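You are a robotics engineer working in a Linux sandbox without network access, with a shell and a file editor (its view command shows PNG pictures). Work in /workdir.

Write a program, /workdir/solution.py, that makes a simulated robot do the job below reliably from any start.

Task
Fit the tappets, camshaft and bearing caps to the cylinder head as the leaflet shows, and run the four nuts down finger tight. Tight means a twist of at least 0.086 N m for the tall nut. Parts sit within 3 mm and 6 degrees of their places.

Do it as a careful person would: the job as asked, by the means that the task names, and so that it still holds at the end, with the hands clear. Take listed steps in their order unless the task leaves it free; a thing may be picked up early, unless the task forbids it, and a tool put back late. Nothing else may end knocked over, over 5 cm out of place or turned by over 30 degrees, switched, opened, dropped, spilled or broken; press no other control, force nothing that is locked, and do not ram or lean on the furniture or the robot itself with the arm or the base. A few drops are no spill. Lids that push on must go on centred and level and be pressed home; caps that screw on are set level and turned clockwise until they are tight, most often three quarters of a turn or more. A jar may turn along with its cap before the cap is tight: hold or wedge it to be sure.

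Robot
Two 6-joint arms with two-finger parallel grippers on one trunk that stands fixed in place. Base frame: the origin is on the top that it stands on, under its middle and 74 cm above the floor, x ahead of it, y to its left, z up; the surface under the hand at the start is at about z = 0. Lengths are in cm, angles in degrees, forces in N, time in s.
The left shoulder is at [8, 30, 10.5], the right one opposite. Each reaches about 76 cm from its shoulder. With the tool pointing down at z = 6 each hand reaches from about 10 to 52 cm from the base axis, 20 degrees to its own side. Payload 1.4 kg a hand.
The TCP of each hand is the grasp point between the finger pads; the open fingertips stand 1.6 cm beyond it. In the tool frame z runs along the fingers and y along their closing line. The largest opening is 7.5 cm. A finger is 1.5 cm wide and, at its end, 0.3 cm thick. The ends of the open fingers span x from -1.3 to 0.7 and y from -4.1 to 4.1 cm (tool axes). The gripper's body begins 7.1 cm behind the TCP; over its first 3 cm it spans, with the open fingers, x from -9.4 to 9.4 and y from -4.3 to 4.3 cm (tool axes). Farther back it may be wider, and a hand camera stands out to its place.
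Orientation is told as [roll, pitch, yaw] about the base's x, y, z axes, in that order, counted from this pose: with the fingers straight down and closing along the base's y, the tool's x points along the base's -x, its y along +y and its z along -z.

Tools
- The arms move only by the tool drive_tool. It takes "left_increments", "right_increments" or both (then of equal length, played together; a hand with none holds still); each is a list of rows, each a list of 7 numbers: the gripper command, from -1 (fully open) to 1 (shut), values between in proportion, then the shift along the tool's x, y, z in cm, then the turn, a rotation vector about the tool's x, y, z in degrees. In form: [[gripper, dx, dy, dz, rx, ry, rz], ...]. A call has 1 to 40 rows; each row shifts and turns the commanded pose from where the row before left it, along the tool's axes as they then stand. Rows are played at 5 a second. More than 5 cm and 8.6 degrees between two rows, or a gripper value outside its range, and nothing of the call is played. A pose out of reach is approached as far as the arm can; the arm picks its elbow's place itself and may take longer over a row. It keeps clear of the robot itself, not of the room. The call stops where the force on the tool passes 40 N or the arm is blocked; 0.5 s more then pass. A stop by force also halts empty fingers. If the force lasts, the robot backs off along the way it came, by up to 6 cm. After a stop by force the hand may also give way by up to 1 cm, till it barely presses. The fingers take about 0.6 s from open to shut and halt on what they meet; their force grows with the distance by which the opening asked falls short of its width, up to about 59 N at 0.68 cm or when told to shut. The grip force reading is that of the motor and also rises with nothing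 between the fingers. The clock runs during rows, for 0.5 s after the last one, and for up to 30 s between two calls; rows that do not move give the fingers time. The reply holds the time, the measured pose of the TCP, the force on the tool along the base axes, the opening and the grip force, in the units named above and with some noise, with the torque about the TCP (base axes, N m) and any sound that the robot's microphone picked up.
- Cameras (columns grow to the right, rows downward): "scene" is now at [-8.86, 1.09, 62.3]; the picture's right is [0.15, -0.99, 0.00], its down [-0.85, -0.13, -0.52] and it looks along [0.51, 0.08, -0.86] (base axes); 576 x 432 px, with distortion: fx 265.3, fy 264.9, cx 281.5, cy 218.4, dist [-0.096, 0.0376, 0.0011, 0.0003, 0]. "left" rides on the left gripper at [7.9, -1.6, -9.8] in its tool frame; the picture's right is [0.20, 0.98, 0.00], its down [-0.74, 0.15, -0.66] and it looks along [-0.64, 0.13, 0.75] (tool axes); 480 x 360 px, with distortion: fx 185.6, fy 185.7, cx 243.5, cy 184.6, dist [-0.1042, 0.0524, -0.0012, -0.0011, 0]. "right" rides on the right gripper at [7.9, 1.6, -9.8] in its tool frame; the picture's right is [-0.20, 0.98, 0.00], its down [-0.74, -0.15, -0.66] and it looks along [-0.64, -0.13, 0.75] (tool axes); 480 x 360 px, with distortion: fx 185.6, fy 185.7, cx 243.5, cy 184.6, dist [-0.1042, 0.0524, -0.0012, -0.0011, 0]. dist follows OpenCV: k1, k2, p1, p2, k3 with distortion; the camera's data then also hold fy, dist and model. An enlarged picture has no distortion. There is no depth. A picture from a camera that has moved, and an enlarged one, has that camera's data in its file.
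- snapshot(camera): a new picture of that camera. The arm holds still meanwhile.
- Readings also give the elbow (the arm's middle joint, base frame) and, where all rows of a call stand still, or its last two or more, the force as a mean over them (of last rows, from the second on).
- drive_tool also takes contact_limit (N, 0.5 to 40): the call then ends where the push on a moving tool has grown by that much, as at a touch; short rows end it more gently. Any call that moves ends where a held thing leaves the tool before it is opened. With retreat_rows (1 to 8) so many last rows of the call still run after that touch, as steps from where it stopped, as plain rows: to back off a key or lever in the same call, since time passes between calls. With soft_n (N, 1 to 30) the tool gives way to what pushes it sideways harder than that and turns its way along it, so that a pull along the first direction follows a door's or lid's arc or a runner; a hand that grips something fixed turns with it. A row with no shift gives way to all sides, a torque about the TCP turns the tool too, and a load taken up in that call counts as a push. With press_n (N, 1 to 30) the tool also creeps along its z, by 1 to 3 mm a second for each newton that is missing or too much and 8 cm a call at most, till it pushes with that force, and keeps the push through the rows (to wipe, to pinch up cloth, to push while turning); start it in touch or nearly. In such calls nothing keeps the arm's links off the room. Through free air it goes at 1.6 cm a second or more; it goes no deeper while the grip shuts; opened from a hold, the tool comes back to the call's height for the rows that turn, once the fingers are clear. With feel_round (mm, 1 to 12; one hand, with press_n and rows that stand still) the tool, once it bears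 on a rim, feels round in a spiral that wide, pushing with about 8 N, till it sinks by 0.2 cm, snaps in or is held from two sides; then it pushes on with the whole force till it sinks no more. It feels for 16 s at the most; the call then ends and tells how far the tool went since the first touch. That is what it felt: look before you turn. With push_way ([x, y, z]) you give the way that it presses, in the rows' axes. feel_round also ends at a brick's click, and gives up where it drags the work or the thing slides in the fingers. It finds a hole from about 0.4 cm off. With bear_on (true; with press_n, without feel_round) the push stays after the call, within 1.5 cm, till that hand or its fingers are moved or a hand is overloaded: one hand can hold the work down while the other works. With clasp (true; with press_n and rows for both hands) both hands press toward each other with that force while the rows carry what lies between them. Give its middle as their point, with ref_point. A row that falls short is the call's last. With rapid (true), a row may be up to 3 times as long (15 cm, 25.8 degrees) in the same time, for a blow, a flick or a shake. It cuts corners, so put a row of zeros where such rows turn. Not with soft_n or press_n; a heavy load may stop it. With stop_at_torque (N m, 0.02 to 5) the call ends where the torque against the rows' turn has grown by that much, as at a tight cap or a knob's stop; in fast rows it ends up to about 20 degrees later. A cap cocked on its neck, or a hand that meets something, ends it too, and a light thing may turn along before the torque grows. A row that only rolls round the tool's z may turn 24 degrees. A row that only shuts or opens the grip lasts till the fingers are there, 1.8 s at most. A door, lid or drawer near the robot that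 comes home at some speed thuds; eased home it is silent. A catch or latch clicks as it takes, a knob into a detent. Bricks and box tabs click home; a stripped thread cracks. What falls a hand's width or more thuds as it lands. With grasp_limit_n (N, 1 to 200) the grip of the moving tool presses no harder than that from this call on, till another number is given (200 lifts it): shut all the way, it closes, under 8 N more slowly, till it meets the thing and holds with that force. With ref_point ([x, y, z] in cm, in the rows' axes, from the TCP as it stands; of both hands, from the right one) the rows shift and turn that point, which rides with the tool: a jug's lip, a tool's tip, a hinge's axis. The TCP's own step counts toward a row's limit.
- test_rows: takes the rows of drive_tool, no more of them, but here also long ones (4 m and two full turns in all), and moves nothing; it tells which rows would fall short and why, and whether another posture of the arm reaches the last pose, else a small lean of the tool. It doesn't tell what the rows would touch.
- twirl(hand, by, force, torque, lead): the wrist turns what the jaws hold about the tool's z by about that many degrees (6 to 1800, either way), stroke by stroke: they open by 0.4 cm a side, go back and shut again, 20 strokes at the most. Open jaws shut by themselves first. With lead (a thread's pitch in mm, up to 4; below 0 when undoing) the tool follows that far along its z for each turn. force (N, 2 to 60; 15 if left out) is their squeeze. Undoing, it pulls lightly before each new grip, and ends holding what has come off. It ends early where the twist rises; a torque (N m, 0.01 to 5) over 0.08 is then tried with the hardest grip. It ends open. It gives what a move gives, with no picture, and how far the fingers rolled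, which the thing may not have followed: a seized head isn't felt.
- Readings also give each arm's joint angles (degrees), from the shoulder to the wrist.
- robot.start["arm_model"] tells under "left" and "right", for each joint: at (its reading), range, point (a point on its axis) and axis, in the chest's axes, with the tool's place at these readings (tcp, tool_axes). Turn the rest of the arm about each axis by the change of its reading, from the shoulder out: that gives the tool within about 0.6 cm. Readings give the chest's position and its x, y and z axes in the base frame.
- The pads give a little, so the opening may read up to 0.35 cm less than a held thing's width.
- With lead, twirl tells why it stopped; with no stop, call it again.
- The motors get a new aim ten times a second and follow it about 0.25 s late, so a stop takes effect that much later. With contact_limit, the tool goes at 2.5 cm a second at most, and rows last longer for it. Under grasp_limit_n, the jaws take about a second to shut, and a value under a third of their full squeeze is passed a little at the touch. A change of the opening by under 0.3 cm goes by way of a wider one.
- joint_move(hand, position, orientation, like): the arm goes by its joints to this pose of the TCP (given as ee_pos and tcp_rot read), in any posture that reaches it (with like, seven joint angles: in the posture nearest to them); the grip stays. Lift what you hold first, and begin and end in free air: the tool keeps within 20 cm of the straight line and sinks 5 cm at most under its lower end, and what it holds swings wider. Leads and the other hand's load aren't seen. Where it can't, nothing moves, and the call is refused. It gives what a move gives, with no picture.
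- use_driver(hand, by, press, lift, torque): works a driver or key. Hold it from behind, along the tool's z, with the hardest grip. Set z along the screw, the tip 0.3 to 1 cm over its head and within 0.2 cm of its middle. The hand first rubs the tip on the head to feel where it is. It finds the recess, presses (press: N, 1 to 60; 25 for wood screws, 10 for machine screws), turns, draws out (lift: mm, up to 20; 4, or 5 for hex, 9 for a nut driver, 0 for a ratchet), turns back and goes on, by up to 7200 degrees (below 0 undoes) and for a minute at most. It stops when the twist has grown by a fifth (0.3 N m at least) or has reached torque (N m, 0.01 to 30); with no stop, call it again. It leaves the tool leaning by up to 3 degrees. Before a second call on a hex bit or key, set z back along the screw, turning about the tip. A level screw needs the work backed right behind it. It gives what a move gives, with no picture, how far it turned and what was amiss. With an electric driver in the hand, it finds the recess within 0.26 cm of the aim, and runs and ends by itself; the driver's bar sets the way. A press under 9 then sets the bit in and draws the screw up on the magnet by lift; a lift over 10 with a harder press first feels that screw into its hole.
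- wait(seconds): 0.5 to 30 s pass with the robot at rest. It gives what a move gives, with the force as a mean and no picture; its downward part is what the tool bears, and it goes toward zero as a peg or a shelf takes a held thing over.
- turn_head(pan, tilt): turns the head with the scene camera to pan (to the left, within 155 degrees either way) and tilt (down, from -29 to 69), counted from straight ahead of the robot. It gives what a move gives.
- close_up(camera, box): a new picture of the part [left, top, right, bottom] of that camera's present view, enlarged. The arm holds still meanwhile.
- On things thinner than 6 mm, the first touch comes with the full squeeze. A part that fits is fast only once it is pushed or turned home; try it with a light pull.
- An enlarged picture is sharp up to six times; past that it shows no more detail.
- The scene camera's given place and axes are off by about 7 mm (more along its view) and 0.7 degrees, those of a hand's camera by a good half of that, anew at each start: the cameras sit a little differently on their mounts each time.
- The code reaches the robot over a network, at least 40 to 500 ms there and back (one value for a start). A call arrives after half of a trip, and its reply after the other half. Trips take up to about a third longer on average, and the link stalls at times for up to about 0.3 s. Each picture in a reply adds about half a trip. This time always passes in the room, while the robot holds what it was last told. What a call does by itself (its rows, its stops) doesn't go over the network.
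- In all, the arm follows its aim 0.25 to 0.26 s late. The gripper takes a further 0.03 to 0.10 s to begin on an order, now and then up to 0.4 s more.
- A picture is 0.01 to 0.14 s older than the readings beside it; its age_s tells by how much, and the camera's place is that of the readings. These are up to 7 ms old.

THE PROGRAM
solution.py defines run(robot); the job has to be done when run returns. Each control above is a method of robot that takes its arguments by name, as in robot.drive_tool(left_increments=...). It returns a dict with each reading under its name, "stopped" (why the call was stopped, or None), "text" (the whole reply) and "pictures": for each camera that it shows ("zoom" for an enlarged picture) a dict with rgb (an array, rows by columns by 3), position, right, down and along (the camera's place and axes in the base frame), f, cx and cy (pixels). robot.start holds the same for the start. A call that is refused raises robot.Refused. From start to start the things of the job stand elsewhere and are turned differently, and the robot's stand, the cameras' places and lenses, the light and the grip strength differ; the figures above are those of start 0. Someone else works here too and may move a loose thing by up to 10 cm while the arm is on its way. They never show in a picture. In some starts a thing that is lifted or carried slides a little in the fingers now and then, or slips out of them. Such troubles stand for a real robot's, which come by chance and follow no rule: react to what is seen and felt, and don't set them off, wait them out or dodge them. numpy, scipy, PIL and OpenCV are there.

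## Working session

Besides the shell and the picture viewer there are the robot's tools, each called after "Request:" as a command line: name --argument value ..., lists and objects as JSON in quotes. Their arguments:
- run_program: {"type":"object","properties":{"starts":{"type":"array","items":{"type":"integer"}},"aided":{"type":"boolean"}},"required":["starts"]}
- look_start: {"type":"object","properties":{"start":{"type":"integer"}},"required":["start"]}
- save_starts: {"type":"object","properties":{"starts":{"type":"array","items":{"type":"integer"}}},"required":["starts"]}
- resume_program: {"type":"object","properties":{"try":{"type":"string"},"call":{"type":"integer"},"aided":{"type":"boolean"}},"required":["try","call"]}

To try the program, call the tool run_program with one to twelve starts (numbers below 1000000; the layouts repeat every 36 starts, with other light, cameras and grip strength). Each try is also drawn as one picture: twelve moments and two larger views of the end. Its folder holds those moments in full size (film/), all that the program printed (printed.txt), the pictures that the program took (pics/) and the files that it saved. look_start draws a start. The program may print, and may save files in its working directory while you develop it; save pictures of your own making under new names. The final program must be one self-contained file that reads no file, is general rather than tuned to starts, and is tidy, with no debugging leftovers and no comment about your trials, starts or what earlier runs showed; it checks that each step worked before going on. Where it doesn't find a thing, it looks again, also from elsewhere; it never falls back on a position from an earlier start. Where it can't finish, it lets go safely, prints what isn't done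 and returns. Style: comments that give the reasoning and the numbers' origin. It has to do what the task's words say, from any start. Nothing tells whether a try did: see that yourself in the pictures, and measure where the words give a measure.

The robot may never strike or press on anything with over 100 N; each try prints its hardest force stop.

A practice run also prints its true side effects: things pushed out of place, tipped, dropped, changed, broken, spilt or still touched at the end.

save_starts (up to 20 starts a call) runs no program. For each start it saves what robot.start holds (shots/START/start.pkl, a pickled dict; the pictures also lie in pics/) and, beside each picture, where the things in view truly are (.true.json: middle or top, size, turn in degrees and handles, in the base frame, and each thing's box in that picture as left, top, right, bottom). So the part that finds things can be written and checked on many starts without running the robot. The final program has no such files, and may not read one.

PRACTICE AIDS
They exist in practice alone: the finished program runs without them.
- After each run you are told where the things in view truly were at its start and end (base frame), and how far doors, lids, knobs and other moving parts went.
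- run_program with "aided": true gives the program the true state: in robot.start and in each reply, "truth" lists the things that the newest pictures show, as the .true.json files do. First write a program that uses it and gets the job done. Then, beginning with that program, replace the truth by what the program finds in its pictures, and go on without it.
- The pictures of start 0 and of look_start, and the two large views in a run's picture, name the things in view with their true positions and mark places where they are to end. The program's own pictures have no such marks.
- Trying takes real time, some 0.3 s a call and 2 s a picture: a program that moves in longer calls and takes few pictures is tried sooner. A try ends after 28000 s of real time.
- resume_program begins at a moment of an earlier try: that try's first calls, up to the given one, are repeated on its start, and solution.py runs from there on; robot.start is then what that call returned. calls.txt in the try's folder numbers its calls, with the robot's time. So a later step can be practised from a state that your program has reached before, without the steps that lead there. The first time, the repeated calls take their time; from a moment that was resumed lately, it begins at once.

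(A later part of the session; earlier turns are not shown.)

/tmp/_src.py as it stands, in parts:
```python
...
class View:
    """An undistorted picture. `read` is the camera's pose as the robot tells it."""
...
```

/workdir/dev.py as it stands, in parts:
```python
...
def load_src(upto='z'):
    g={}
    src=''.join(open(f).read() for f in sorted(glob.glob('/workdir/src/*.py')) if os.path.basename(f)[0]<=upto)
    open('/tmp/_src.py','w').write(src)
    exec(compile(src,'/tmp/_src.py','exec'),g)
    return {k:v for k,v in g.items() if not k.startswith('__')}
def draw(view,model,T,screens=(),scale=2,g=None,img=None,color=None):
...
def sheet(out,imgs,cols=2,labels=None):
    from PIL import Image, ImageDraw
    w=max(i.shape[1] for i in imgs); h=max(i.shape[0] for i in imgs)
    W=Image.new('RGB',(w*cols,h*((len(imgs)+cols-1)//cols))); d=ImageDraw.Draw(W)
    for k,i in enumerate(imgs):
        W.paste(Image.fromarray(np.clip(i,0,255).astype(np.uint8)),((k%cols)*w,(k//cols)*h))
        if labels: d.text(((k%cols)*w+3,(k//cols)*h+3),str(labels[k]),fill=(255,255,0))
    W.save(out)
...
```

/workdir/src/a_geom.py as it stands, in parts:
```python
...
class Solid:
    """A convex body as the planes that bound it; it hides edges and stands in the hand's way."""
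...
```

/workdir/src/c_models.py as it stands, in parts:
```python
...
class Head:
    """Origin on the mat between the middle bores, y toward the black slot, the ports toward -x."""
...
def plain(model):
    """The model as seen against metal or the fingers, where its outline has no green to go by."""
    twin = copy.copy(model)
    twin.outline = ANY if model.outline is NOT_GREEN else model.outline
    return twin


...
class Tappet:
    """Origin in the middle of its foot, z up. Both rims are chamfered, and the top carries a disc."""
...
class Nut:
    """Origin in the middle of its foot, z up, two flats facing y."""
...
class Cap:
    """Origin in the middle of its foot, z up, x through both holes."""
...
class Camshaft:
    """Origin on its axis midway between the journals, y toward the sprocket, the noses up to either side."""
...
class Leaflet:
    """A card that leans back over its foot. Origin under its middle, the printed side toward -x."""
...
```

Request:
run_program --starts '[0,3,10]' --aided true

```text
start 0: the program ran to its end; ended at 285 s after 195 calls; force stops 0; side effects: none; picture: runs/014_start0/film.png
truly, at the start (base frame, cm): small black tappet middle [30.5, -31.6, 1.3], turned 115.0 degrees; large bright tappet middle [40.4, -19.7, 1.3], turned 8.0 degrees; small black tappet middle [45.5, 30.3, 1.3], turned -165.0 degrees; bearing cap middle [16.4, 13.5, 0.9], turned 9.0 degrees; bearing cap middle [44.7, -34.1, 0.9], turned -100.0 degrees; camshaft middle [44.0, 5.7, 3.7], turned -90.0 degrees; tall nut middle [33.2, 26.0, 0.7], turned 112.0 degrees; tall nut middle [21.5, 31.1, 0.7], turned -91.0 degrees; tall nut middle [37.2, -14.6, 0.7], turned -3.0 degrees; tall nut middle [17.3, -1.7, 0.7], turned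 81.0 degrees; leaflet middle [61.8, 1.2, 13.3], turned -87.0 degrees
truly, at the end (base frame, cm): small black tappet middle [30.5, -31.6, 1.3], turned 115.0 degrees; large bright tappet middle [40.4, -19.7, 1.3], turned 8.0 degrees; large bright tappet middle [22.6, 41.3, 1.3], turned -161.0 degrees; small black tappet middle [45.5, 30.3, 1.3], turned -165.0 degrees; bearing cap middle [16.4, 13.5, 0.9], turned 9.0 degrees; bearing cap middle [44.7, -34.1, 0.9], turned -100.0 degrees; camshaft middle [44.0, 5.7, 3.7], turned -90.0 degrees; tall nut middle [33.2, 26.0, 0.7], turned 112.0 degrees; tall nut middle [21.5, 31.1, 0.7], turned -91.0 degrees; tall nut middle [37.2, -14.6, 0.7], turned -3.0 degrees; tall nut middle [17.3, -1.7, 0.7], turned 81.0 degrees
e sees large tappet rank 0 merit 0.36 covered 1.00 0.39 103 
     184 scene sees small tappet rank 0 merit 0.74 covered 1.00 0.79 121 
     184 scene sees nut rank 0 merit 0.22 covered 0.76 0.24 94 
     185 scene sees large tappet rank 0 merit 0.38 covered 1.00 0.41 106 
     185 scene sees small tappet rank 0 merit 0.80 covered 1.00 0.86 124 
     185 scene sees nut rank 0 merit 0.23 covered 0.74 0.25 94 
     186 scene sees nut rank 0 merit 0.86 covered 1.00 0.93 94 
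     187 scene sees nut rank 0 merit 0.90 covered 1.00 0.97 94 
     188 scene sees nut rank 0 merit 0.87 covered 1.00 0.94 94 
     189 scene sees nut rank 0 merit 0.88 covered 1.00 0.95 94 
     193 scene sees large tappet rank 0 merit 0.52 covered 1.00 0.56 106 
     193 scene sees large tappet rank 1 merit 0.36 covered 1.00 0.39 102 
     193 scene sees large tappet rank 2 merit 0.43 covered 1.00 0.47 88 
195 t284 survey: missing ['large tappet'] head [ 30.96   5.28] 0.12 cpu 85.11 
      camshaft [ 43.95   5.35   3.55] yaw 90 tilt 5 (array([-0.05, -0.35, -0.15]), -90.0, 0)
      cap [ 16.31  13.51   0.85] yaw -171 tilt 0 (array([-0.09,  0.01, -0.05]), 9.0, 0)
      cap [ 44.62 -34.02   0.84] yaw -99 tilt 0 (array([-0.08,  0.08, -0.06]), -100.0, 0)
      large tappet [ 40.32 -19.64   1.27] yaw 90 tilt 0 (array([-0.08,  0.06, -0.03]), 8.0, 0)
      small tappet [ 30.44 -31.62   1.28] yaw 90 tilt 0 (array([-0.06, -0.02, -0.02]), 115.0, 0)
      small tappet [ 45.22  30.33   1.28] yaw 90 tilt 0 (array([-0.28,  0.03, -0.02]), -165.0, 0)
      nut [ 21.40  31.09   0.71] yaw 147 tilt 0 (array([-0.10, -0.01,  0.01]), -91.0, 0)
      nut [17.19 -1.70  0.72] yaw 82 tilt 0 (array([-0.11, -0.00,  0.02]), 81.0, 0)
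      nut [ 37.11 -14.60   0.71] yaw 117 tilt 0 (array([-0.09,  0.00,  0.01]), -3.0, 0)
      nut [ 33.04  26.01   0.69] yaw 113 tilt 0 (array([-0.16,  0.01, -0.01]), 112.0, 0)
Setback: no hand can bring the large tappet.
195 t284 TROUBLE at ['step', 'fit_next'] [('left', array([ 25.84,  37.29,  16.43])), ('right', array([ 26.20, -37.09,  16.43]))] 
Not done: the large tappet at -2.4 cm is not fitted; the large tappet at 2.4 cm is not fitted; the small tappet at -9.6 cm is not fitted; the small tappet at 9.6 cm is not fitted; the camshaft is not fitted; the cap at -6.0 cm is not fitted; the cap at 6.0 cm is not fitted; the nut at -2.8, -6.0 cm is not fitted; the nut at -2.8, 6.0 cm is not fitted; the nut at 2.8, -6.0 cm is not fitted; the nut at 2.8, 6.0 cm is not fitted.
real 324 cpu 86

start 3: the program ran to its end; ended at 194 s after 147 calls; force stops 0; side effects: none; picture: runs/014_start3/film.png
truly, at the start (base frame, cm): small black tappet middle [49.2, -42.4, 1.3], turned 32.0 degrees; large bright tappet middle [22.8, -50.8, 1.3], turned 135.0 degrees; large bright tappet middle [33.7, 21.4, 1.3], turned 65.0 degrees; small black tappet middle [49.1, -3.1, 1.3], turned 45.0 degrees; bearing cap middle [12.3, 16.1, 0.9], turned -74.0 degrees; bearing cap middle [17.3, -28.6, 0.9], turned -162.0 degrees; camshaft middle [37.4, 2.9, 2.3], turned 100.0 degrees; tall nut middle [48.2, 25.5, 0.7], turned -119.0 degrees; tall nut middle [49.7, 19.5, 0.7], turned -5.0 degrees; tall nut middle [37.2, -40.8, 0.7], turned 35.0 degrees; tall nut middle [39.0, -35.2, 0.7], turned -171.0 degrees; leaflet middle [64.8, -3.9, 13.3], turned -84.0 degrees
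truly, at the end (base frame, cm): small black tappet middle [31.0, -24.3, 7.3], turned 61.0 degrees; large bright tappet middle [31.0, -17.1, 7.3], turned -134.0 degrees; large bright tappet middle [31.0, -12.3, 7.3], turned 32.0 degrees; small black tappet middle [47.0, -0.9, 1.2], turned 101.0 degrees; bearing cap middle [12.3, 16.1, 0.9], turned -74.0 degrees; bearing cap middle [17.3, -28.6, 0.9], turned -162.0 degrees; camshaft middle [37.4, 2.9, 2.3], turned 100.0 degrees; tall nut middle [48.2, 25.5, 0.7], turned -119.0 degrees; tall nut middle [49.7, 19.5, 0.7], turned -5.0 degrees; tall nut middle [37.2, -40.8, 0.7], turned 35.0 degrees; tall nut middle [39.0, -35.2, 0.7], turned -171.0 degrees
1.00 0.97 94 
     147 scene sees small tappet rank 0 merit 0.39 covered 0.99 0.41 124 
     147 scene sees small tappet rank 1 merit 0.75 covered 1.00 0.80 124 
147 t189 survey: missing [] head [ 31.01 -14.59] 0.03 cpu 24.61 
      camshaft [ 37.39   3.37   2.08] yaw -80 tilt 27 (array([-0.01,  0.47, -0.22]), 100.0, 30)
      cap [ 12.29  16.23   0.83] yaw -74 tilt 0 (array([-0.01,  0.13, -0.07]), -74.0, 0)
      cap [ 17.36 -28.48   0.86] yaw -162 tilt 0 (array([ 0.06,  0.12, -0.04]), -162.0, 0)
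      nut [ 37.11 -40.68   0.71] yaw 154 tilt 0 (array([-0.09,  0.12,  0.01]), 35.0, 0)
      nut [ 38.99 -35.06   0.70] yaw 129 tilt 0 (array([-0.01,  0.14,  0.00]), -171.0, 0)
      nut [ 48.06  25.57   0.69] yaw 119 tilt 0 (array([-0.14,  0.07, -0.01]), -119.0, 0)
      nut [ 49.51  19.58   0.69] yaw 114 tilt 0 (array([-0.19,  0.08, -0.01]), -5.0, 0)
      small tappet [46.99 -0.78  1.16] yaw -79 tilt 90 (array([-0.01,  0.12, -0.04]), 101.0, 90)
Setback: no hand can bring the small tappet.
147 t189 TROUBLE at ['step', 'fit_next'] [('left', array([ 25.98,  37.16,  16.64])), ('right', array([ 25.90, -37.82,  17.12]))] 
Setback: no hand can bring the small tappet.
147 t189 TROUBLE at ['step', 'fit_next'] [('left', array([ 25.98,  37.16,  16.64])), ('right', array([ 25.90, -37.82,  17.12]))] 
Setback: no hand can bring the small tappet.
147 t189 TROUBLE at ['step', 'fit_next'] [('left', array([ 25.98,  37.16,  16.64])), ('right', array([ 25.90, -37.82,  17.12]))] 
Setback: no hand can bring the small tappet.
147 t189 TROUBLE at ['step', 'fit_next'] [('left', array([ 25.98,  37.16,  16.64])), ('right', array([ 25.90, -37.82,  17.12]))] 
Setback: no hand can bring the small tappet.
147 t189 TROUBLE at ['step', 'fit_next'] [('left', array([ 25.98,  37.16,  16.64])), ('right', array([ 25.90, -37.82,  17.12]))] 
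Setback: no hand can bring the small tappet.
147 t189 TROUBLE at ['step', 'fit_next'] [('left', array([ 25.98,  37.16,  16.64])), ('right', array([ 25.90, -37.82,  17.12]))] 
Setback: no hand can bring the small tappet.
147 t189 TROUBLE at ['step', 'fit_next'] [('left', array([ 25.98,  37.16,  16.64])), ('right', array([ 25.90, -37.82,  17.12]))] 
Not done: the small tappet at 9.6 cm is not fitted; the camshaft is not fitted; the cap at -6.0 cm is not fitted; the cap at 6.0 cm is not fitted; the nut at -2.8, -6.0 cm is not fitted; the nut at -2.8, 6.0 cm is not fitted; the nut at 2.8, -6.0 cm is not fitted; the nut at 2.8, 6.0 cm is not fitted.
real 207 cpu 27

start 10: the program ran to its end; ended at 304 s after 244 calls; force stops 0; side effects: none; picture: runs/014_start10/film.png
truly, at the start (base frame, cm): small black tappet middle [41.7, -8.0, 1.3], turned 142.0 degrees; large bright tappet middle [12.4, -21.8, 1.3], turned 109.0 degrees; large bright tappet middle [34.7, 48.7, 1.3], turned 174.0 degrees; small black tappet middle [19.9, 16.9, 1.3], turned 122.0 degrees; bearing cap middle [49.6, 26.4, 0.9], turned 80.0 degrees; bearing cap middle [15.6, 1.6, 0.9], turned -84.0 degrees; camshaft middle [38.9, 12.3, 2.2], turned 92.0 degrees; tall nut middle [13.9, 13.6, 0.7], turned -40.0 degrees; tall nut middle [24.6, 31.0, 0.7], turned 124.0 degrees; tall nut middle [36.6, -18.7, 0.7], turned 152.0 degrees; tall nut middle [48.9, -9.2, 0.7], turned -11.0 degrees; leaflet middle [63.6, -6.0, 13.3], turned -88.0 degrees
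truly, at the end (base frame, cm): small black tappet middle [41.7, -8.0, 1.3], turned 142.0 degrees; large bright tappet middle [12.4, -21.8, 1.3], turned 109.0 degrees; large bright tappet middle [34.7, 48.7, 1.3], turned 174.0 degrees; small black tappet middle [19.9, 16.9, 1.3], turned 122.0 degrees; bearing cap middle [49.6, 26.4, 0.9], turned 80.0 degrees; bearing cap middle [15.6, 1.6, 0.9], turned -84.0 degrees; camshaft middle [38.9, 12.3, 2.2], turned 92.0 degrees; tall nut middle [13.9, 13.6, 0.7], turned -40.0 degrees; tall nut middle [24.6, 31.0, 0.7], turned 124.0 degrees; tall nut middle [36.6, -18.7, 0.7], turned 152.0 degrees; tall nut middle [48.9, -9.2, 0.7], turned -11.0 degrees
vered 1.00 0.46 103 
     239 scene sees large tappet rank 1 merit 0.27 covered 1.00 0.29 106 
     239 scene sees large tappet rank 2 merit 0.40 covered 1.00 0.43 88 
     240 scene sees large tappet rank 0 merit 0.28 covered 0.21 0.35 106 
     240 scene sees camshaft rank 0 merit 0.34 covered 1.00 0.35 323 
     240 scene sees large tappet rank 1 merit 0.28 covered 0.22 0.35 106 
     240 scene sees large tappet rank 2 merit 0.23 covered 0.18 0.30 88 
     241 scene sees large tappet rank 0 merit 0.38 covered 1.00 0.41 84 
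     241 scene sees large tappet rank 1 merit 0.40 covered 1.00 0.45 65 
     241 scene sees large tappet rank 2 merit 0.38 covered 1.00 0.42 66 
     242 scene sees large tappet rank 0 merit 0.23 covered 0.12 0.31 106 
     242 scene sees camshaft rank 0 merit 0.34 covered 1.00 0.35 357 
     242 scene sees large tappet rank 1 merit 0.28 covered 0.19 0.37 68 
     242 scene sees large tappet rank 2 merit 0.13 covered 0.16 0.17 85 
244 t304 survey: missing ['large tappet', 'camshaft'] head [ 30.98   5.27] 0.23 cpu 174.76 
      cap [ 15.57   1.50   0.81] yaw -84 tilt 0 (array([-0.03, -0.10, -0.09]), -84.0, 0)
      cap [ 49.33  26.39   0.82] yaw -100 tilt 0 (array([-0.27, -0.01, -0.08]), 80.0, 0)
      nut [ 24.42  30.91   0.70] yaw 125 tilt 0 (array([-0.18, -0.09, -0.00]), 124.0, 0)
      small tappet [ 19.75  16.78   1.29] yaw 90 tilt 0 (array([-0.15, -0.12, -0.01]), 122.0, 0)
      nut [ 13.77  13.53   0.72] yaw 80 tilt 0 (array([-0.13, -0.07,  0.02]), -40.0, 0)
      small tappet [41.56 -8.04  1.27] yaw 90 tilt 0 (array([-0.14, -0.04, -0.03]), 142.0, 0)
      nut [48.78 -9.13  0.70] yaw 109 tilt 0 (array([-0.12,  0.07,  0.00]), -11.0, 0)
      nut [ 36.52 -18.76   0.71] yaw 92 tilt 0 (array([-0.08, -0.06,  0.01]), 152.0, 0)
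      large tappet [ 34.32  48.54   1.29] yaw 90 tilt 0 (array([-0.38, -0.16, -0.01]), 174.0, 0)
Setback: no hand can bring the large tappet.
244 t304 TROUBLE at ['step', 'fit_next'] [('left', array([ 25.79,  37.88,  17.28])), ('right', array([ 25.89, -37.63,  16.83]))] 
Not done: the large tappet at -2.4 cm is not fitted; the large tappet at 2.4 cm is not fitted; the small tappet at -9.6 cm is not fitted; the small tappet at 9.6 cm is not fitted; the camshaft is not fitted; the cap at -6.0 cm is not fitted; the cap at 6.0 cm is not fitted; the nut at -2.8, -6.0 cm is not fitted; the nut at -2.8, 6.0 cm is not fitted; the nut at 2.8, -6.0 cm is not fitted; the nut at 2.8, 6.0 cm is not fitted.
real 462 cpu 175
```

```bash
cd /workdir; grep -v "scene sees" runs/014_start3/printed.txt | cut -c1-200 | head -150
```

```text
     10 left sees Head  0.87 651 [ 1.76 -1.60  0.05] [-0.42 -2.37 -2.75]
     12 left sees Head  0.79 407 [ 0.17  0.21 -0.12] [ 0.42  0.17 -0.01]
     14 left sees Head  0.85 483 [ 0.25  0.01 -0.06] [-0.21  0.18  0.21]
     16 left sees Head  0.85 575 [ 0.04  0.02  0.13] [ 0.13  0.20 -0.03]
     18 left sees Head  0.81 381 [-0.21 -0.11  0.10] [-0.10  0.25  0.15]
     20 left sees Head  0.83 480 [-0.12  0.01  0.00] [-0.03  0.12 -0.31]
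     24 right sees Head  0.84 556 [-1.44 -1.55 -0.30] [-1.49  3.27 -0.34]
     26 right sees Head  0.93 416 [-0.38 -0.24 -0.35] [-0.93  0.91 -0.22]
     28 right sees Head  0.87 408 [-0.24  0.01 -0.03] [ 0.21  0.61 -0.44]
     30 right sees Head  0.88 600 [-0.30  0.19 -0.17] [-0.10  0.68  0.32]
     32 right sees Head  0.88 407 [-0.31  0.41 -0.07] [ 0.93  0.80 -0.02]
     34 right sees Head  0.91 457 [ 0.04  0.25  0.12] [ 0.55  0.06 -0.06]
50 t75 survey: missing [] head [ 31.01 -14.59] 0.03 cpu 15.40 
      camshaft [ 37.39   3.37   2.08] yaw -80 tilt 29 (array([-0.01,  0.47, -0.22]), 100.0, 30)
      cap [ 12.29  16.23   0.83] yaw -74 tilt 0 (array([-0.01,  0.13, -0.07]), -74.0, 0)
      cap [ 17.36 -28.48   0.86] yaw -162 tilt 0 (array([ 0.06,  0.12, -0.04]), -162.0, 0)
      large tappet [ 22.76 -50.68   1.29] yaw 90 tilt 0 (array([-0.04,  0.12, -0.01]), 135.0, 0)
      small tappet [ 49.07 -42.24   1.28] yaw 90 tilt 0 (array([-0.13,  0.16, -0.02]), 32.0, 0)
      large tappet [ 33.59  21.51   1.27] yaw 90 tilt 0 (array([-0.11,  0.11, -0.03]), 65.0, 0)
      small tappet [48.91 -2.94  1.26] yaw 90 tilt 0 (array([-0.19,  0.16, -0.04]), 45.0, 0)
      nut [ 37.10 -40.67   0.70] yaw 95 tilt 0 (array([-0.10,  0.13, -0.00]), 35.0, 0)
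      nut [ 38.99 -35.06   0.70] yaw 129 tilt 0 (array([-0.01,  0.14,  0.00]), -171.0, 0)
      nut [ 48.05  25.57   0.69] yaw 119 tilt 0 (array([-0.15,  0.07, -0.01]), -119.0, 0)
      nut [ 49.50  19.57   0.70] yaw 113 tilt 0 (array([-0.20,  0.07, -0.00]), -5.0, 0)
50 t75 move large tappet right 4.5 [ 22.76 -50.68  -0.01] the large tappet at -2.4 cm lean 0.00 
     53 right sees large tappet  0.45 95 [-0.01 -0.42 -0.14] [-0.15  0.13 -0.01]
     55 right sees large tappet  0.63 98 [-0.02 -0.08  0.15] [-0.47 -0.21  0.15]
   56 down err [-0.17 -0.02 -0.17] [-0.07  0.63  0.11] F [ 2.00 -2.00  2.00] op 4.51 0.0
   57 shut err [-0.15 -0.03 -0.18] [-0.07  0.54  0.21] F [ 0.00 -1.00  2.00] op 2.77 58.8
   58 lifted  F [-2.00  4.00 -5.00] op 2.77 59.5
     59 right sees large tappet held 0.82 64 [-0.03  0.01 -0.08] [ 0.15 -0.47  0.00]
     61 right sees large tappet held 0.87 64 [-0.01  0.01  0.01] [ 0.32  0.12 -0.00]
     62 right sees Head  0.77 338 [-0.14 -0.04 -0.09] [ 0.08  0.18  0.44]
     64 right sees Head  0.79 329 [-0.08  0.04 -0.07] [ 0.23 -0.06  0.39]
   66 hover err [-0.00  0.05 -0.01] [-0.14  0.02 -0.13] F [-0.00 -0.00  1.00] op 2.77 59.1
   67 peck err [-0.04  0.02 -0.87] [-0.13  0.02 -0.17] F [ 2.00  2.00  2.00] op 2.77 58.8
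   68 seat err [-0.02  0.02  0.31] [-0.13  0.02 -0.17] F [ 0.00  2.00  5.00] op 2.77 58.3
     71 right sees Head  0.76 331 [-0.18  0.03 -0.05] [ 0.19  0.21  0.37]
     72 right sees large tappet  0.70 95 [ 0.00 -0.01 -0.04] [ 0.07  0.20  0.00]
72 t106    seat off [ 0.00 -0.01 -0.04] [ 0.07  0.20  0.00] [('large b', [31.0, -17.1, 7.3], -134.0, 0)]
72 t106 move large tappet left 4.9 [33.59 21.51 -0.03] the large tappet at 2.4 cm lean 22.00 
     76 left sees large tappet  0.62 99 [-0.23  0.10 -0.35] [ 0.12  0.48 -0.06]
     78 left sees large tappet  0.53 102 [ 0.00 -0.02 -0.01] [ 0.05  0.21 -0.02]
   79 down err [-0.25  0.07 -0.20] [-0.02  0.66 -0.03] F [ 0.00  0.00  2.00] op 4.51 0.2
   80 shut err [-0.18  0.05 -0.27] [-0.02  0.46 -0.04] F [-2.00  1.00  3.00] op 2.77 58.9
   81 lifted  F [ 0.00 -0.00 -3.00] op 2.77 58.7
     82 left sees large tappet held 0.83 65 [-0.00 -0.01 -0.03] [ 0.20  1.30 -0.03]
     84 left sees large tappet held 0.83 57 [-0.06  0.01  0.02] [ 0.36  0.19 -0.01]
     85 left sees Head  0.81 265 [-0.19 -0.03 -0.00] [ 0.00  0.34 -0.17]
     87 left sees Head  0.74 237 [-0.20 -0.03  0.03] [-0.08  0.43 -0.19]
   92 hover err [-0.12 -0.06 -0.21] [ 0.07  0.34  0.20] F [ 4.00 -7.00  1.00] op 2.77 59.2
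   93 peck err [-0.18 -0.03 -0.40] [ 0.45 -0.24  0.12] F [ 4.00 -8.00  1.00] op 2.77 59.5
   94 seat err [-0.19 -0.02  0.62] [ 0.47 -0.33  0.11] F [ 4.00 -6.00  2.00] op 2.77 59.3
     97 left sees Head  0.74 266 [-0.23 -0.03 -0.06] [ 0.02  0.34 -0.09]
     98 left sees large tappet  0.68 65 [ 0.02 -0.05 -0.10] [-0.29  0.02  0.00]
98 t136    seat off [ 0.02 -0.05 -0.10] [-0.29  0.02  0.00] [('large b', [31.0, -12.3, 7.3], 32.0, 0)]
98 t136 move small tappet right 4.7 [ 49.07 -42.24  -0.02] the small tappet at -9.6 cm lean 15.00 
     102 right sees small tappet  0.76 118 [ 0.03 -0.34 -0.47] [-0.38  0.33 -0.02]
     104 right sees small tappet  0.72 118 [-0.04 -0.06 -0.06] [-0.34  0.03  0.11]
   105 down err [-0.09 -0.04  0.16] [-0.09 -0.01  0.10] F [ 0.00 -1.00  2.00] op 3.98 0.0
   106 shut err [-0.09 -0.02  0.11] [ 0.26  0.10 -0.10] F [-2.00  0.00  1.00] op 2.27 59.2
   107 lifted  F [ 1.00  0.00 -3.00] op 2.27 59.3
     108 right sees small tappet held 0.94 84 [-0.03  0.02 -0.07] [ 0.19  0.05  0.01]
     110 right sees small tappet held 0.92 84 [-0.00  0.00 -0.00] [ 0.05  0.06 -0.00]
     111 right sees Head  0.86 175 [-0.15 -0.06 -0.13] [-0.06  0.21  0.15]
     113 right sees Head  0.87 158 [-0.11 -0.03 -0.14] [-0.13  0.18  0.20]
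   116 hover err [-0.00 -0.01 -0.08] [-0.06  0.01  0.21] F [-1.00  1.00  1.00] op 2.27 59.4
   117 peck err [-0.02 -0.05 -0.72] [ 0.05  0.11  0.18] F [ 0.00  1.00  2.00] op 2.27 59.4
   118 seat err [ 0.02 -0.05  0.20] [ 0.05  0.01  0.06] F [ 0.00  0.00  1.00] op 2.27 58.8
     121 right sees Head  0.85 151 [-0.11 -0.04 -0.12] [-0.11  0.18  0.24]
     122 right sees small tappet  0.78 118 [-0.04 -0.01 -0.09] [ 0.10  0.46  0.00]
122 t164    seat off [-0.04 -0.01 -0.09] [ 0.10  0.46  0.00] [('small b', [31.0, -24.3, 7.3], 61.0, 0)]
122 t164 move small tappet left 4.7 [48.91 -2.94 -0.04] the small tappet at 9.6 cm lean 22.00 
     126 left sees small tappet  0.71 121 [-0.07 -0.07 -0.48] [-0.07  0.25 -0.01]
     128 left sees small tappet  0.68 121 [-0.03 -0.03  0.03] [-0.01 -0.09  0.02]
   129 down err [-0.24  0.00 -0.51] [-0.12  1.09  0.27] F [ 9.00 -9.00  2.00] op 3.98 0.0
   130 shut err [-0.14  0.13 -0.42] [-0.12  0.89  0.09] F [ 6.00 -5.00  0.00] op 2.27 59.1
   131 lifted  F [-14.00  11.00  -4.00] op 0.0 45.2
Setback: the small tappet is not in the fingers.
131 t178 TROUBLE at ['step', 'fit_next', 'bring', 'pick', 'check_hold'] [('left', array([48.19, -2.57,  5.51])), ('right', array([ 25.90, -37.82,  17.12]))] 
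147 t189 survey: missing [] head [ 31.01 -14.59] 0.03 cpu 24.61 
      camshaft [ 37.39   3.37   2.08] yaw -80 tilt 27 (array([-0.01,  0.47, -0.22]), 100.0, 30)
      cap [ 12.29  16.23   0.83] yaw -74 tilt 0 (array([-0.01,  0.13, -0.07]), -74.0, 0)
      cap [ 17.36 -28.48   0.86] yaw -162 tilt 0 (array([ 0.06,  0.12, -0.04]), -162.0, 0)
      nut [ 37.11 -40.68   0.71] yaw 154 tilt 0 (array([-0.09,  0.12,  0.01]), 35.0, 0)
      nut [ 38.99 -35.06   0.70] yaw 129 tilt 0 (array([-0.01,  0.14,  0.00]), -171.0, 0)
      nut [ 48.06  25.57   0.69] yaw 119 tilt 0 (array([-0.14,  0.07, -0.01]), -119.0, 0)
      nut [ 49.51  19.58   0.69] yaw 114 tilt 0 (array([-0.19,  0.08, -0.01]), -5.0, 0)
      small tappet [46.99 -0.78  1.16] yaw -79 tilt 90 (array([-0.01,  0.12, -0.04]), 101.0, 90)
Setback: no hand can bring the small tappet.
147 t189 TROUBLE at ['step', 'fit_next'] [('left', array([ 25.98,  37.16,  16.64])), ('right', array([ 25.90, -37.82,  17.12]))] 
Setback: no hand can bring the small tappet.
147 t189 TROUBLE at ['step', 'fit_next'] [('left', array([ 25.98,  37.16,  16.64])), ('right', array([ 25.90, -37.82,  17.12]))] 
Setback: no hand can bring the small tappet.
147 t189 TROUBLE at ['step', 'fit_next'] [('left', array([ 25.98,  37.16,  16.64])), ('right', array([ 25.90, -37.82,  17.12]))] 
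Setback: no hand can bring the small tappet.
147 t189 TROUBLE at ['step', 'fit_next'] [('left', array([ 25.98,  37.16,  16.64])), ('right', array([ 25.90, -37.82,  17.12]))] 
Setback: no hand can bring the small tappet.
147 t189 TROUBLE at ['step', 'fit_next'] [('left', array([ 25.98,  37.16,  16.64])), ('right', array([ 25.90, -37.82,  17.12]))] 
Setback: no hand can bring the small tappet.
147 t189 TROUBLE at ['step', 'fit_next'] [('left', array([ 25.98,  37.16,  16.64])), ('right', array([ 25.90, -37.82,  17.12]))] 
Setback: no hand can bring the small tappet.
147 t189 TROUBLE at ['step', 'fit_next'] [('left', array([ 25.98,  37.16,  16.64])), ('right', array([ 25.90, -37.82,  17.12]))] 
Not done: the small tappet at 9.6 cm is not fitted; the camshaft is not fitted; the cap at -6.0 cm is not fitted; the cap at 6.0 cm is not fitted; the nut at -2.8, -6.0 cm is not fitted; the nut at -2
real 207 cpu 27
```

```bash
cd /workdir; grep -n "sees" runs/014_start0/printed.txt | cut -c1-120 | sed -n 14,90p
```

```text
14:     38 scene sees camshaft rest 0.71 402 
15:     40 scene sees large tappet rank 0 merit 0.22 covered 0.36 0.25 102 
16:     40 scene sees small tappet rank 0 merit 0.24 covered 0.31 0.28 121 
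17:     40 scene sees cap rank 0 merit 0.74 covered 1.00 0.77 186 
18:     40 scene sees nut rank 0 merit 0.21 covered 0.23 0.26 94 
19:     41 scene sees large tappet rank 0 merit 0.29 covered 0.42 0.32 105 
20:     41 scene sees small tappet rank 0 merit 0.34 covered 0.36 0.39 124 
21:     41 scene sees cap rank 0 merit 0.85 covered 1.00 0.89 186 
22:     41 scene sees nut rank 0 merit 0.21 covered 0.32 0.26 94 
23:     42 scene sees large tappet rank 0 merit 0.52 covered 1.00 0.56 106 
24:     42 scene sees small tappet rank 0 merit 0.26 covered 0.89 0.28 124 
25:     42 scene sees large tappet rank 1 merit 0.37 covered 1.00 0.40 88 
26:     42 scene sees small tappet rank 1 merit 0.30 covered 1.00 0.33 88 
27:     42 scene sees large tappet rank 2 merit 0.42 covered 1.00 0.45 88 
28:     42 scene sees small tappet rank 2 merit 0.26 covered 0.94 0.29 88 
29:     43 scene sees large tappet rank 0 merit 0.60 covered 1.00 0.65 103 
30:     43 scene sees small tappet rank 0 merit 0.34 covered 0.90 0.37 121 
31:     43 scene sees large tappet rank 1 merit 0.55 covered 1.00 0.60 88 
32:     43 scene sees small tappet rank 1 merit 0.37 covered 0.99 0.39 124 
33:     43 scene sees large tappet rank 2 merit 0.59 covered 1.00 0.65 88 
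34:     43 scene sees small tappet rank 2 merit 0.38 covered 0.94 0.41 88 
35:     44 scene sees large tappet rank 0 merit 0.36 covered 1.00 0.39 103 
36:     44 scene sees small tappet rank 0 merit 0.75 covered 1.00 0.80 121 
37:     44 scene sees nut rank 0 merit 0.24 covered 0.76 0.26 94 
38:     45 scene sees large tappet rank 0 merit 0.37 covered 1.00 0.40 106 
39:     45 scene sees small tappet rank 0 merit 0.80 covered 1.00 0.85 124 
40:     45 scene sees nut rank 0 merit 0.23 covered 0.74 0.24 94 
41:     46 scene sees nut rank 0 merit 0.86 covered 1.00 0.94 94 
42:     47 scene sees nut rank 0 merit 0.90 covered 1.00 0.97 94 
43:     48 scene sees nut rank 0 merit 0.87 covered 1.00 0.94 94 
44:     49 scene sees nut rank 0 merit 0.88 covered 1.00 0.95 94 
45:     53 scene sees large tappet rank 0 merit 0.54 covered 0.97 0.58 106 
46:     53 scene sees large tappet rank 1 merit 0.38 covered 0.97 0.41 102 
47:     53 scene sees large tappet rank 2 merit 0.44 covered 0.97 0.48 88 
61:     58 scene sees camshaft rest 0.70 402 
62:     60 scene sees large tappet rank 0 merit 0.23 covered 0.36 0.26 102 
63:     60 scene sees small tappet rank 0 merit 0.24 covered 0.31 0.28 121 
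64:     60 scene sees cap rank 0 merit 0.73 covered 1.00 0.76 186 
65:     60 scene sees nut rank 0 merit 0.21 covered 0.24 0.27 94 
66:     61 scene sees large tappet rank 0 merit 0.30 covered 0.43 0.33 105 
67:     61 scene sees small tappet rank 0 merit 0.32 covered 0.36 0.37 124 
68:     61 scene sees cap rank 0 merit 0.83 covered 1.00 0.86 186 
69:     61 scene sees nut rank 0 merit 0.22 covered 0.32 0.26 94 
70:     62 scene sees large tappet rank 0 merit 0.52 covered 1.00 0.56 106 
71:     62 scene sees small tappet rank 0 merit 0.26 covered 0.90 0.27 124 
72:     62 scene sees large tappet rank 1 merit 0.37 covered 1.00 0.40 88 
73:     62 scene sees small tappet rank 1 merit 0.30 covered 1.00 0.32 88 
74:     62 scene sees large tappet rank 2 merit 0.42 covered 1.00 0.45 88 
75:     62 scene sees small tappet rank 2 merit 0.26 covered 0.95 0.28 88 
76:     63 scene sees large tappet rank 0 merit 0.60 covered 1.00 0.65 103 
77:     63 scene sees small tappet rank 0 merit 0.36 covered 0.90 0.38 121 
78:     63 scene sees large tappet rank 1 merit 0.54 covered 1.00 0.59 88 
79:     63 scene sees small tappet rank 1 merit 0.39 covered 0.96 0.42 124 
80:     63 scene sees large tappet rank 2 merit 0.60 covered 1.00 0.66 88 
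81:     63 scene sees small tappet rank 2 merit 0.38 covered 0.94 0.41 88 
82:     64 scene sees large tappet rank 0 merit 0.35 covered 1.00 0.38 103 
83:     64 scene sees small tappet rank 0 merit 0.75 covered 1.00 0.80 121 
84:     64 scene sees nut rank 0 merit 0.24 covered 0.75 0.26 94 
85:     65 scene sees large tappet rank 0 merit 0.38 covered 1.00 0.41 106 
86:     65 scene sees small tappet rank 0 merit 0.81 covered 1.00 0.86 124 
87:     65 scene sees nut rank 0 merit 0.23 covered 0.74 0.25 94 
88:     66 scene sees nut rank 0 merit 0.85 covered 1.00 0.93 94 
89:     67 scene sees nut rank 0 merit 0.90 covered 1.00 0.97 94 
90:     68 scene sees nut rank 0 merit 0.87 covered 1.00 0.95 94 
91:     69 scene sees nut rank 0 merit 0.88 covered 1.00 0.95 94 
92:     73 scene sees large tappet rank 0 merit 0.53 covered 1.00 0.57 106 
93:     73 scene sees large tappet rank 1 merit 0.39 covered 1.00 0.42 88 
94:     73 scene sees large tappet rank 2 merit 0.43 covered 1.00 0.47 88 
108:     78 scene sees camshaft rest 0.70 402 
109:     80 scene sees large tappet rank 0 merit 0.25 covered 0.36 0.28 102 
110:     80 scene sees small tappet rank 0 merit 0.23 covered 0.31 0.27 121 
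111:     80 scene sees cap rank 0 merit 0.73 covered 1.00 0.77 186 
112:     80 scene sees nut rank 0 merit 0.21 covered 0.23 0.26 94 
113:     81 scene sees large tappet rank 0 merit 0.27 covered 0.43 0.30 105 
114:     81 scene sees small tappet rank 0 merit 0.33 covered 0.36 0.38 124 
115:     81 scene sees cap rank 0 merit 0.83 covered 1.00 0.87 186 
116:     81 scene sees nut rank 0 merit 0.23 covered 0.31 0.28 94 
```

```bash
cd /workdir; cat > rl.py <<'E'
"""run logs: rl.py RUN n n n  -> fits at these calls drawn to v/a.png"""
from dev import *
import cv2
G=load_src(); globals().update(G)
def runpath(r): return r if os.path.isdir(r) else glob.glob('/workdir/runs/%s*_start%s'%tuple(r.split(':')))[0]
def unpack(r):
    r=dict(r)
    if r.get('pictures'): r['pictures']={k:dict(p,rgb=cv2.imdecode(p['rgb'],1)) for k,p in r['pictures'].items()}
    return r
def load(run):
    calls,fits=[],[]
    with open(runpath(run)+'/log.pkl','rb') as f:
        while True:
            try: x=pickle.load(f)
            except Exception: break
            if x[0]=='fit': fits.append(dict(x[2],n=x[1]))
            else: calls.append(x)
    return calls,fits
MODELS={'large tappet':Tappet('large tappet',1.45),'small tappet':Tappet('small tappet',1.2),'nut':Nut(),'cap':Cap(),'camshaft':Camshaft(),'Head':Head(),'Leaflet':Leaflet()}
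def view_at(calls,n):
    p=unpack(calls[n][2])['pictures']; return View(p.get('zoom') or list(p.values())[0])
def fit_view(calls,f):
    n=f['n']
    while not calls[n][2].get('pictures'): n-=1
    v=view_at(calls,n); v.pose=f['pose']; m=MODELS[f['name']]
    return v,(plain(m) if f['plain'] else m),[Solid(c,p) for c,p in f['screens']]
def show(items,cols=3,scale=1.2,raw=False):
    imgs,labels=[],[]
    for run,ns in items:
        calls,fits=load(run)
        for n in ns:
            F=[f for f in fits if f['n']==n]
            if F:
                f=max(F,key=lambda f:f['score']); v,m,s=fit_view(calls,f)
                im=draw(v,m,f['T'],s,scale,G) if not raw else cv2.resize(v.rgb,None,fx=scale,fy=scale); labels.append('%s %d %s %.2f'%(run,n,f['name'],f['score']))
            else: im=cv2.resize(view_at(calls,n).rgb,None,fx=scale,fy=scale); labels.append('%s %d'%(run,n))
            imgs.append(cv2.resize(im,(int(480*scale),int(360*scale)),interpolation=cv2.INTER_AREA))
    sheet('/workdir/v/a.png',imgs,cols,labels)
if __name__=='__main__':
    items=[]; raw=False; scale=1.1; cols=3
    for a in sys.argv[1:]:
        if a=='raw': raw=True
        elif a.startswith('x'): scale=float(a[1:])
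        elif a.startswith('c'): cols=int(a[1:])
        elif ':' in a: items.append((a,[]))
        else: items[-1][1].append(int(a))
    show(items,cols,scale,raw)
E
python3 rl.py 014:0 42 43 014:3 53 78 126 128; python3 - <<'E'
from rl import *
calls,fits=load('014:3')
for n in list(range(86,95))+list(range(125,134)):
    name,kw,r=calls[n]
    if name=='drive_tool': print(n,len(kw.get('left_increments',[])),r['left_joint angles'],r['left_ee_pos'],r['left_contact_force'],r['left_opening'],r['stopped'],r['time_s'])
print(np.array(calls[131][1]['left_increments']))
print(calls[131][2]['text'])
E
```

```text
86 1 [61.0, 37.2, 0.0, 59.8, 59.3, 96.0, 12.6] [30.3, -12.27, 10.79] [1.9, -6.7, 1.8] 2.77 None 123.3
88 5 [61.1, 37.2, 0.0, 60.6, 58.3, 95.9, 12.7] [30.28, -12.43, 10.5] [4.5, -7.0, 2.3] 2.77 None 125.1
89 5 [61.1, 36.9, 0.0, 60.9, 58.0, 96.2, 12.4] [30.38, -12.36, 10.57] [5.8, -9.7, 1.6] 2.77 None 126.7
90 5 [61.0, 36.5, 0.0, 60.8, 58.2, 95.9, 12.7] [30.3, -12.33, 10.9] [3.7, -7.5, 1.6] 2.77 None 128.2
91 5 [61.0, 37.2, 0.0, 59.7, 58.9, 96.1, 12.5] [30.41, -12.42, 10.88] [3.4, -6.5, 0.5] 2.77 None 129.8
92 5 [60.9, 36.7, 0.0, 60.5, 58.1, 95.9, 12.4] [30.45, -12.42, 10.87] [3.7, -6.9, 0.7] 2.77 None 131.4
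93 4 [60.9, 35.6, 0.0, 63.8, 55.3, 95.7, 12.4] [30.39, -12.4, 10.29] [4.2, -7.7, 1.2] 2.77 None 132.8
94 2 [60.9, 35.4, 0.0, 64.7, 54.5, 95.7, 12.5] [30.35, -12.41, 10.06] [3.5, -6.0, 1.7] 2.77 None 133.7
125 19 [39.1, 58.4, 0.0, 26.2, 71.3, 93.9, 5.7] [48.48, -3.58, 8.94] [-10.4, 8.6, -2.7] 3.98 None 171.9
127 3 [38.9, 54.3, 0.0, 44.1, 58.3, 93.9, 5.7] [48.49, -3.38, 4.45] [13.9, -11.0, 3.2] 3.98 None 173.2
129 1 [38.8, 54.3, 0.0, 48.0, 54.9, 93.9, 5.8] [48.47, -3.26, 2.76] [9.3, -8.6, 1.7] 3.98 None 174.2
130 5 [38.6, 53.9, 0.0, 48.4, 54.6, 93.8, 5.8] [48.57, -3.14, 2.85] [5.9, -4.7, 0.0] 2.27 None 176.3
131 3 [38.7, 55.3, 0.0, 37.5, 64.1, 93.8, 5.7] [48.48, -3.13, 6.5] [-14.1, 10.8, -4.5] 0.0 None 177.5
132 3 [38.7, 55.4, 0.0, 37.2, 64.2, 93.8, 5.7] [48.48, -3.22, 6.58] [0.7, -0.3, -0.2] 1.01 None 179.7
133 2 [38.7, 58.0, 0.0, 27.1, 71.2, 93.8, 5.6] [48.48, -3.23, 8.82] [-5.0, 4.4, -1.1] 1.01 None 180.7
[[ 1.    0.17 -0.15 -0.18 -0.09  1.73  0.33]
 [ 1.   -0.43 -0.02 -1.08  0.03  0.    0.07]
 [ 1.   -0.43 -0.   -1.08  0.02  0.    0.05]]
time_s: 177.5
left_ee_pos: [48.48, -3.13, 6.5]
left_tcp_rot: [1.4, -23.4, -32.5]
left_contact_force: [-14.1, 10.8, -4.5]
left_moment: [-0.09, -0.1, -0.04]
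left_opening: 0.0
left_finger_force: 45.2
left_joint angles: [38.7, 55.3, 0.0, 37.5, 64.1, 93.8, 5.7]
left_elbow: [24.52, 15.2, 25.5]
right_ee_pos: [26.11, -37.39, 16.73]
right_tcp_rot: [0.2, -25.2, -20.9]
right_contact_force: [1.1, 0.0, 2.3]
right_moment: [-0.05, -0.07, -0.05]
right_opening: 3.16
right_finger_force: 0.0
right_joint angles: [-20.3, -25.3, 0.0, 115.3, 64.8, 90.0, 0.5]
right_elbow: [-2.7, -26.79, 34.4]
left joints allow a turn about the tool's z of: [120.0, -110.0]
chest position: [0.01, -0.0, 10.5]
chest axes: [[1.0, 0.0, 0.0], [0.0, 1.0, 0.0], [0.0, 0.0, 1.0]]
head pan, tilt: [-0.1, 60.0]
```

View /workdir/v/a.png

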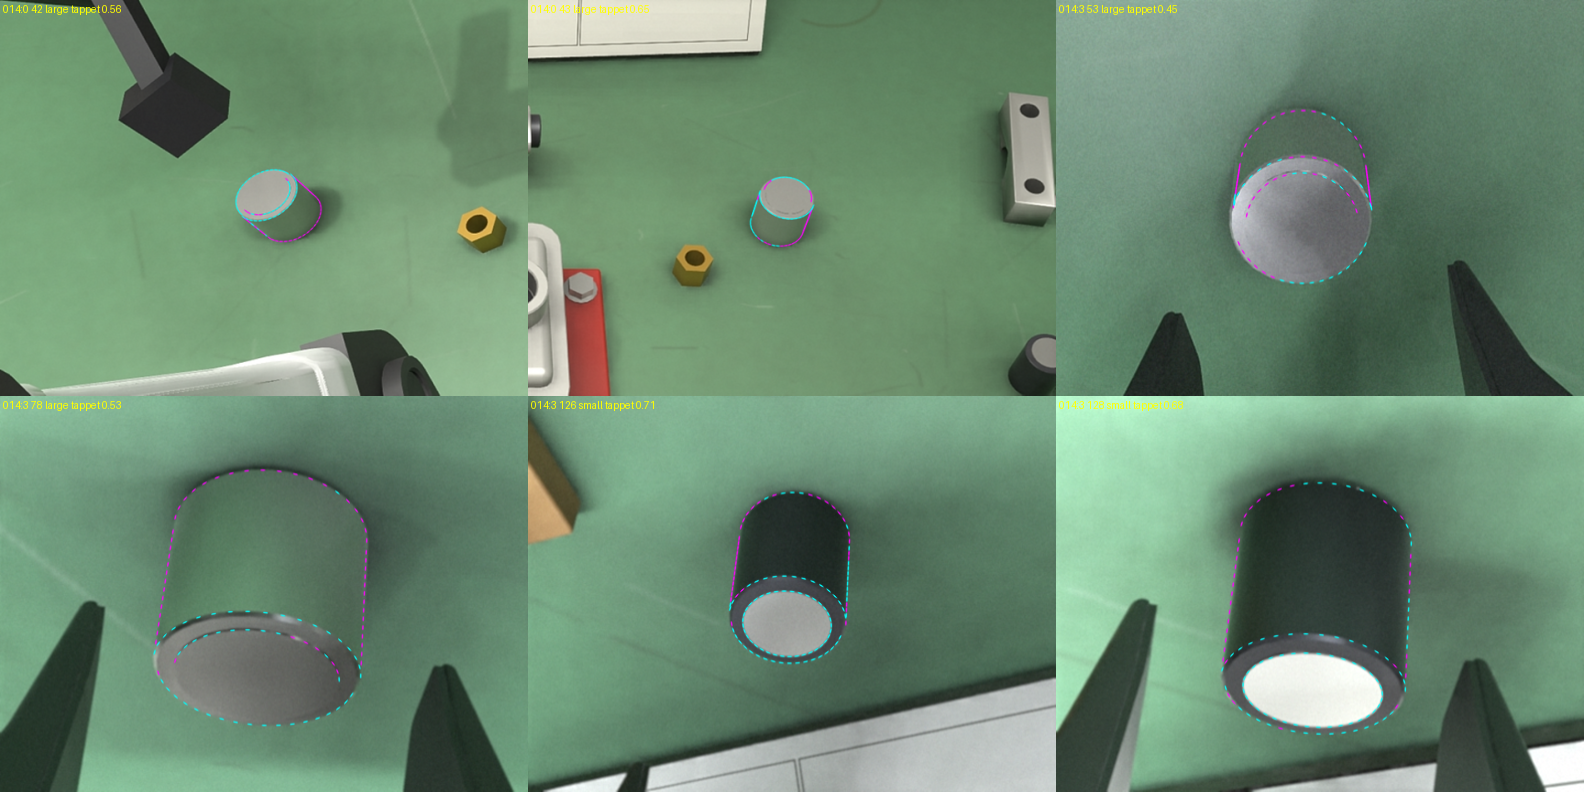

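```bash
cd /workdir; awk '$1>=38 && $1<=75' runs/014_start10/printed.txt | grep -v "^      " | awk '{k=$1; if(k!=p){printf "\n%s %s:",$1,$2}; p=k; printf " %s/%s=%s", substr($4,1,3), $(NF-6), $(NF-1)}' | cut -c1-200; echo; sed -n 38,76p runs/014_start10/calls.txt | cut -c1-100 | awk '{printf "%s %s %s; ", $1,$3,$4}'; python3 rl.py 014:10 39 40 41 53 54 55
```

```text
38 scene: cam/38=0.33
40 scene: lar/0=0.36 sma/0=0.37 cam/0=0.36 cap/0=0.84 nut/0=0.23
41 scene: lar/0=0.43 sma/0=0.41 cam/0=0.28 cap/0=0.88 nut/0=0.29
42 scene: lar/0=0.44 sma/0=0.27 lar/1=0.31 sma/1=0.34 lar/2=0.43 sma/2=0.30
43 scene: lar/0=0.31 sma/0=0.64 lar/1=0.31 sma/1=0.43 lar/2=0.34 sma/2=0.49
44 scene: nut/0=0.97
45 scene: nut/0=0.91
46 scene: lar/0=0.43 sma/0=0.38 lar/1=0.41 sma/1=0.48 lar/2=0.42 sma/2=0.43
47 scene: nut/0=0.99
48 scene: lar/0=0.43 sma/0=0.79 cam/0=0.30 nut/0=0.32
49 scene: nut/0=0.99
50 scene: lar/0=0.74 lar/1=0.63 lar/2=0.72
52 scene: lar/0=0.37 cam/0=0.34 lar/1=0.33 lar/2=0.28
56 scene: lar/0=0.45 lar/1=0.31 lar/2=0.43
57 scene: lar/0=0.35 cam/0=0.36 lar/1=0.36 lar/2=0.33
58 scene: lar/0=0.41 lar/1=0.46 lar/2=0.43
59 scene: lar/0=0.31 cam/0=0.36 lar/1=0.36 lar/2=0.18
61 t94: mis/head=cpu at/37.97,=-37.53,
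64 scene: cam/64=0.34
66 scene: lar/0=0.36 sma/0=0.36 cam/0=0.36 cap/0=0.85 nut/0=0.23
67 scene: lar/0=0.38 sma/0=0.39 cam/0=0.28 cap/0=0.90 nut/0=0.30
68 scene: lar/0=0.45 sma/0=0.27 lar/1=0.31 sma/1=0.33 lar/2=0.43 sma/2=0.30
69 scene: nut/0=0.97
70 scene: lar/0=0.34 sma/0=0.59 lar/1=0.29 sma/1=0.43 lar/2=0.34 sma/2=0.47
71 scene: nut/0=0.94
72 scene: lar/0=0.40 sma/0=0.37 lar/1=0.44 sma/1=0.43 lar/2=0.39 sma/2=0.41
73 scene: lar/0=0.43 sma/0=0.80 cam/0=0.30 nut/0=0.30
74 scene: nut/0=0.99
75 scene: nut/0=0.99

38 s close_up; 39 s snapshot; 40 s close_up; 41 s close_up; 42 s close_up; 43 s close_up; 44 s close_up; 45 s close_up; 46 s close_up; 47 s close_up; 48 s close_up; 49 s close_up; 50 s close_up; 51 s close_up; 52 s close_up; 53 s drive_tool; 54 s drive_tool; 55 s snapshot; 56 s close_up; 57 s close_up; 58 s close_up; 59 s close_up; 60 s drive_tool; 61 s drive_tool; 62 s turn_head; 63 s snapshot; 64 s close_up; 65 s snapshot; 66 s close_up; 67 s close_up; 68 s close_up; 69 s close_up; 70 s close_up; 71 s close_up; 72 s close_up; 73 s close_up; 74 s close_up; 75 s close_up; 76 s close_up; Traceback (most recent call last):
  File "/workdir/rl.py", line 47, in <module>
    show(items,cols,scale,raw)
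    ~~~~^^^^^^^^^^^^^^^^^^^^^^
  File "/workdir/rl.py", line 36, in show
    else: im=cv2.resize(view_at(calls,n).rgb,None,fx=scale,fy=scale); labels.append('%s %d'%(run,n))
                        ~~~~~~~^^^^^^^^^
  File "/workdir/rl.py", line 21, in view_at
    p=unpack(calls[n][2])['pictures']; return View(p.get('zoom') or list(p.values())[0])
                                                                    ~~~~~~~~~~~~~~~~^^^
IndexError: list index out of range
```

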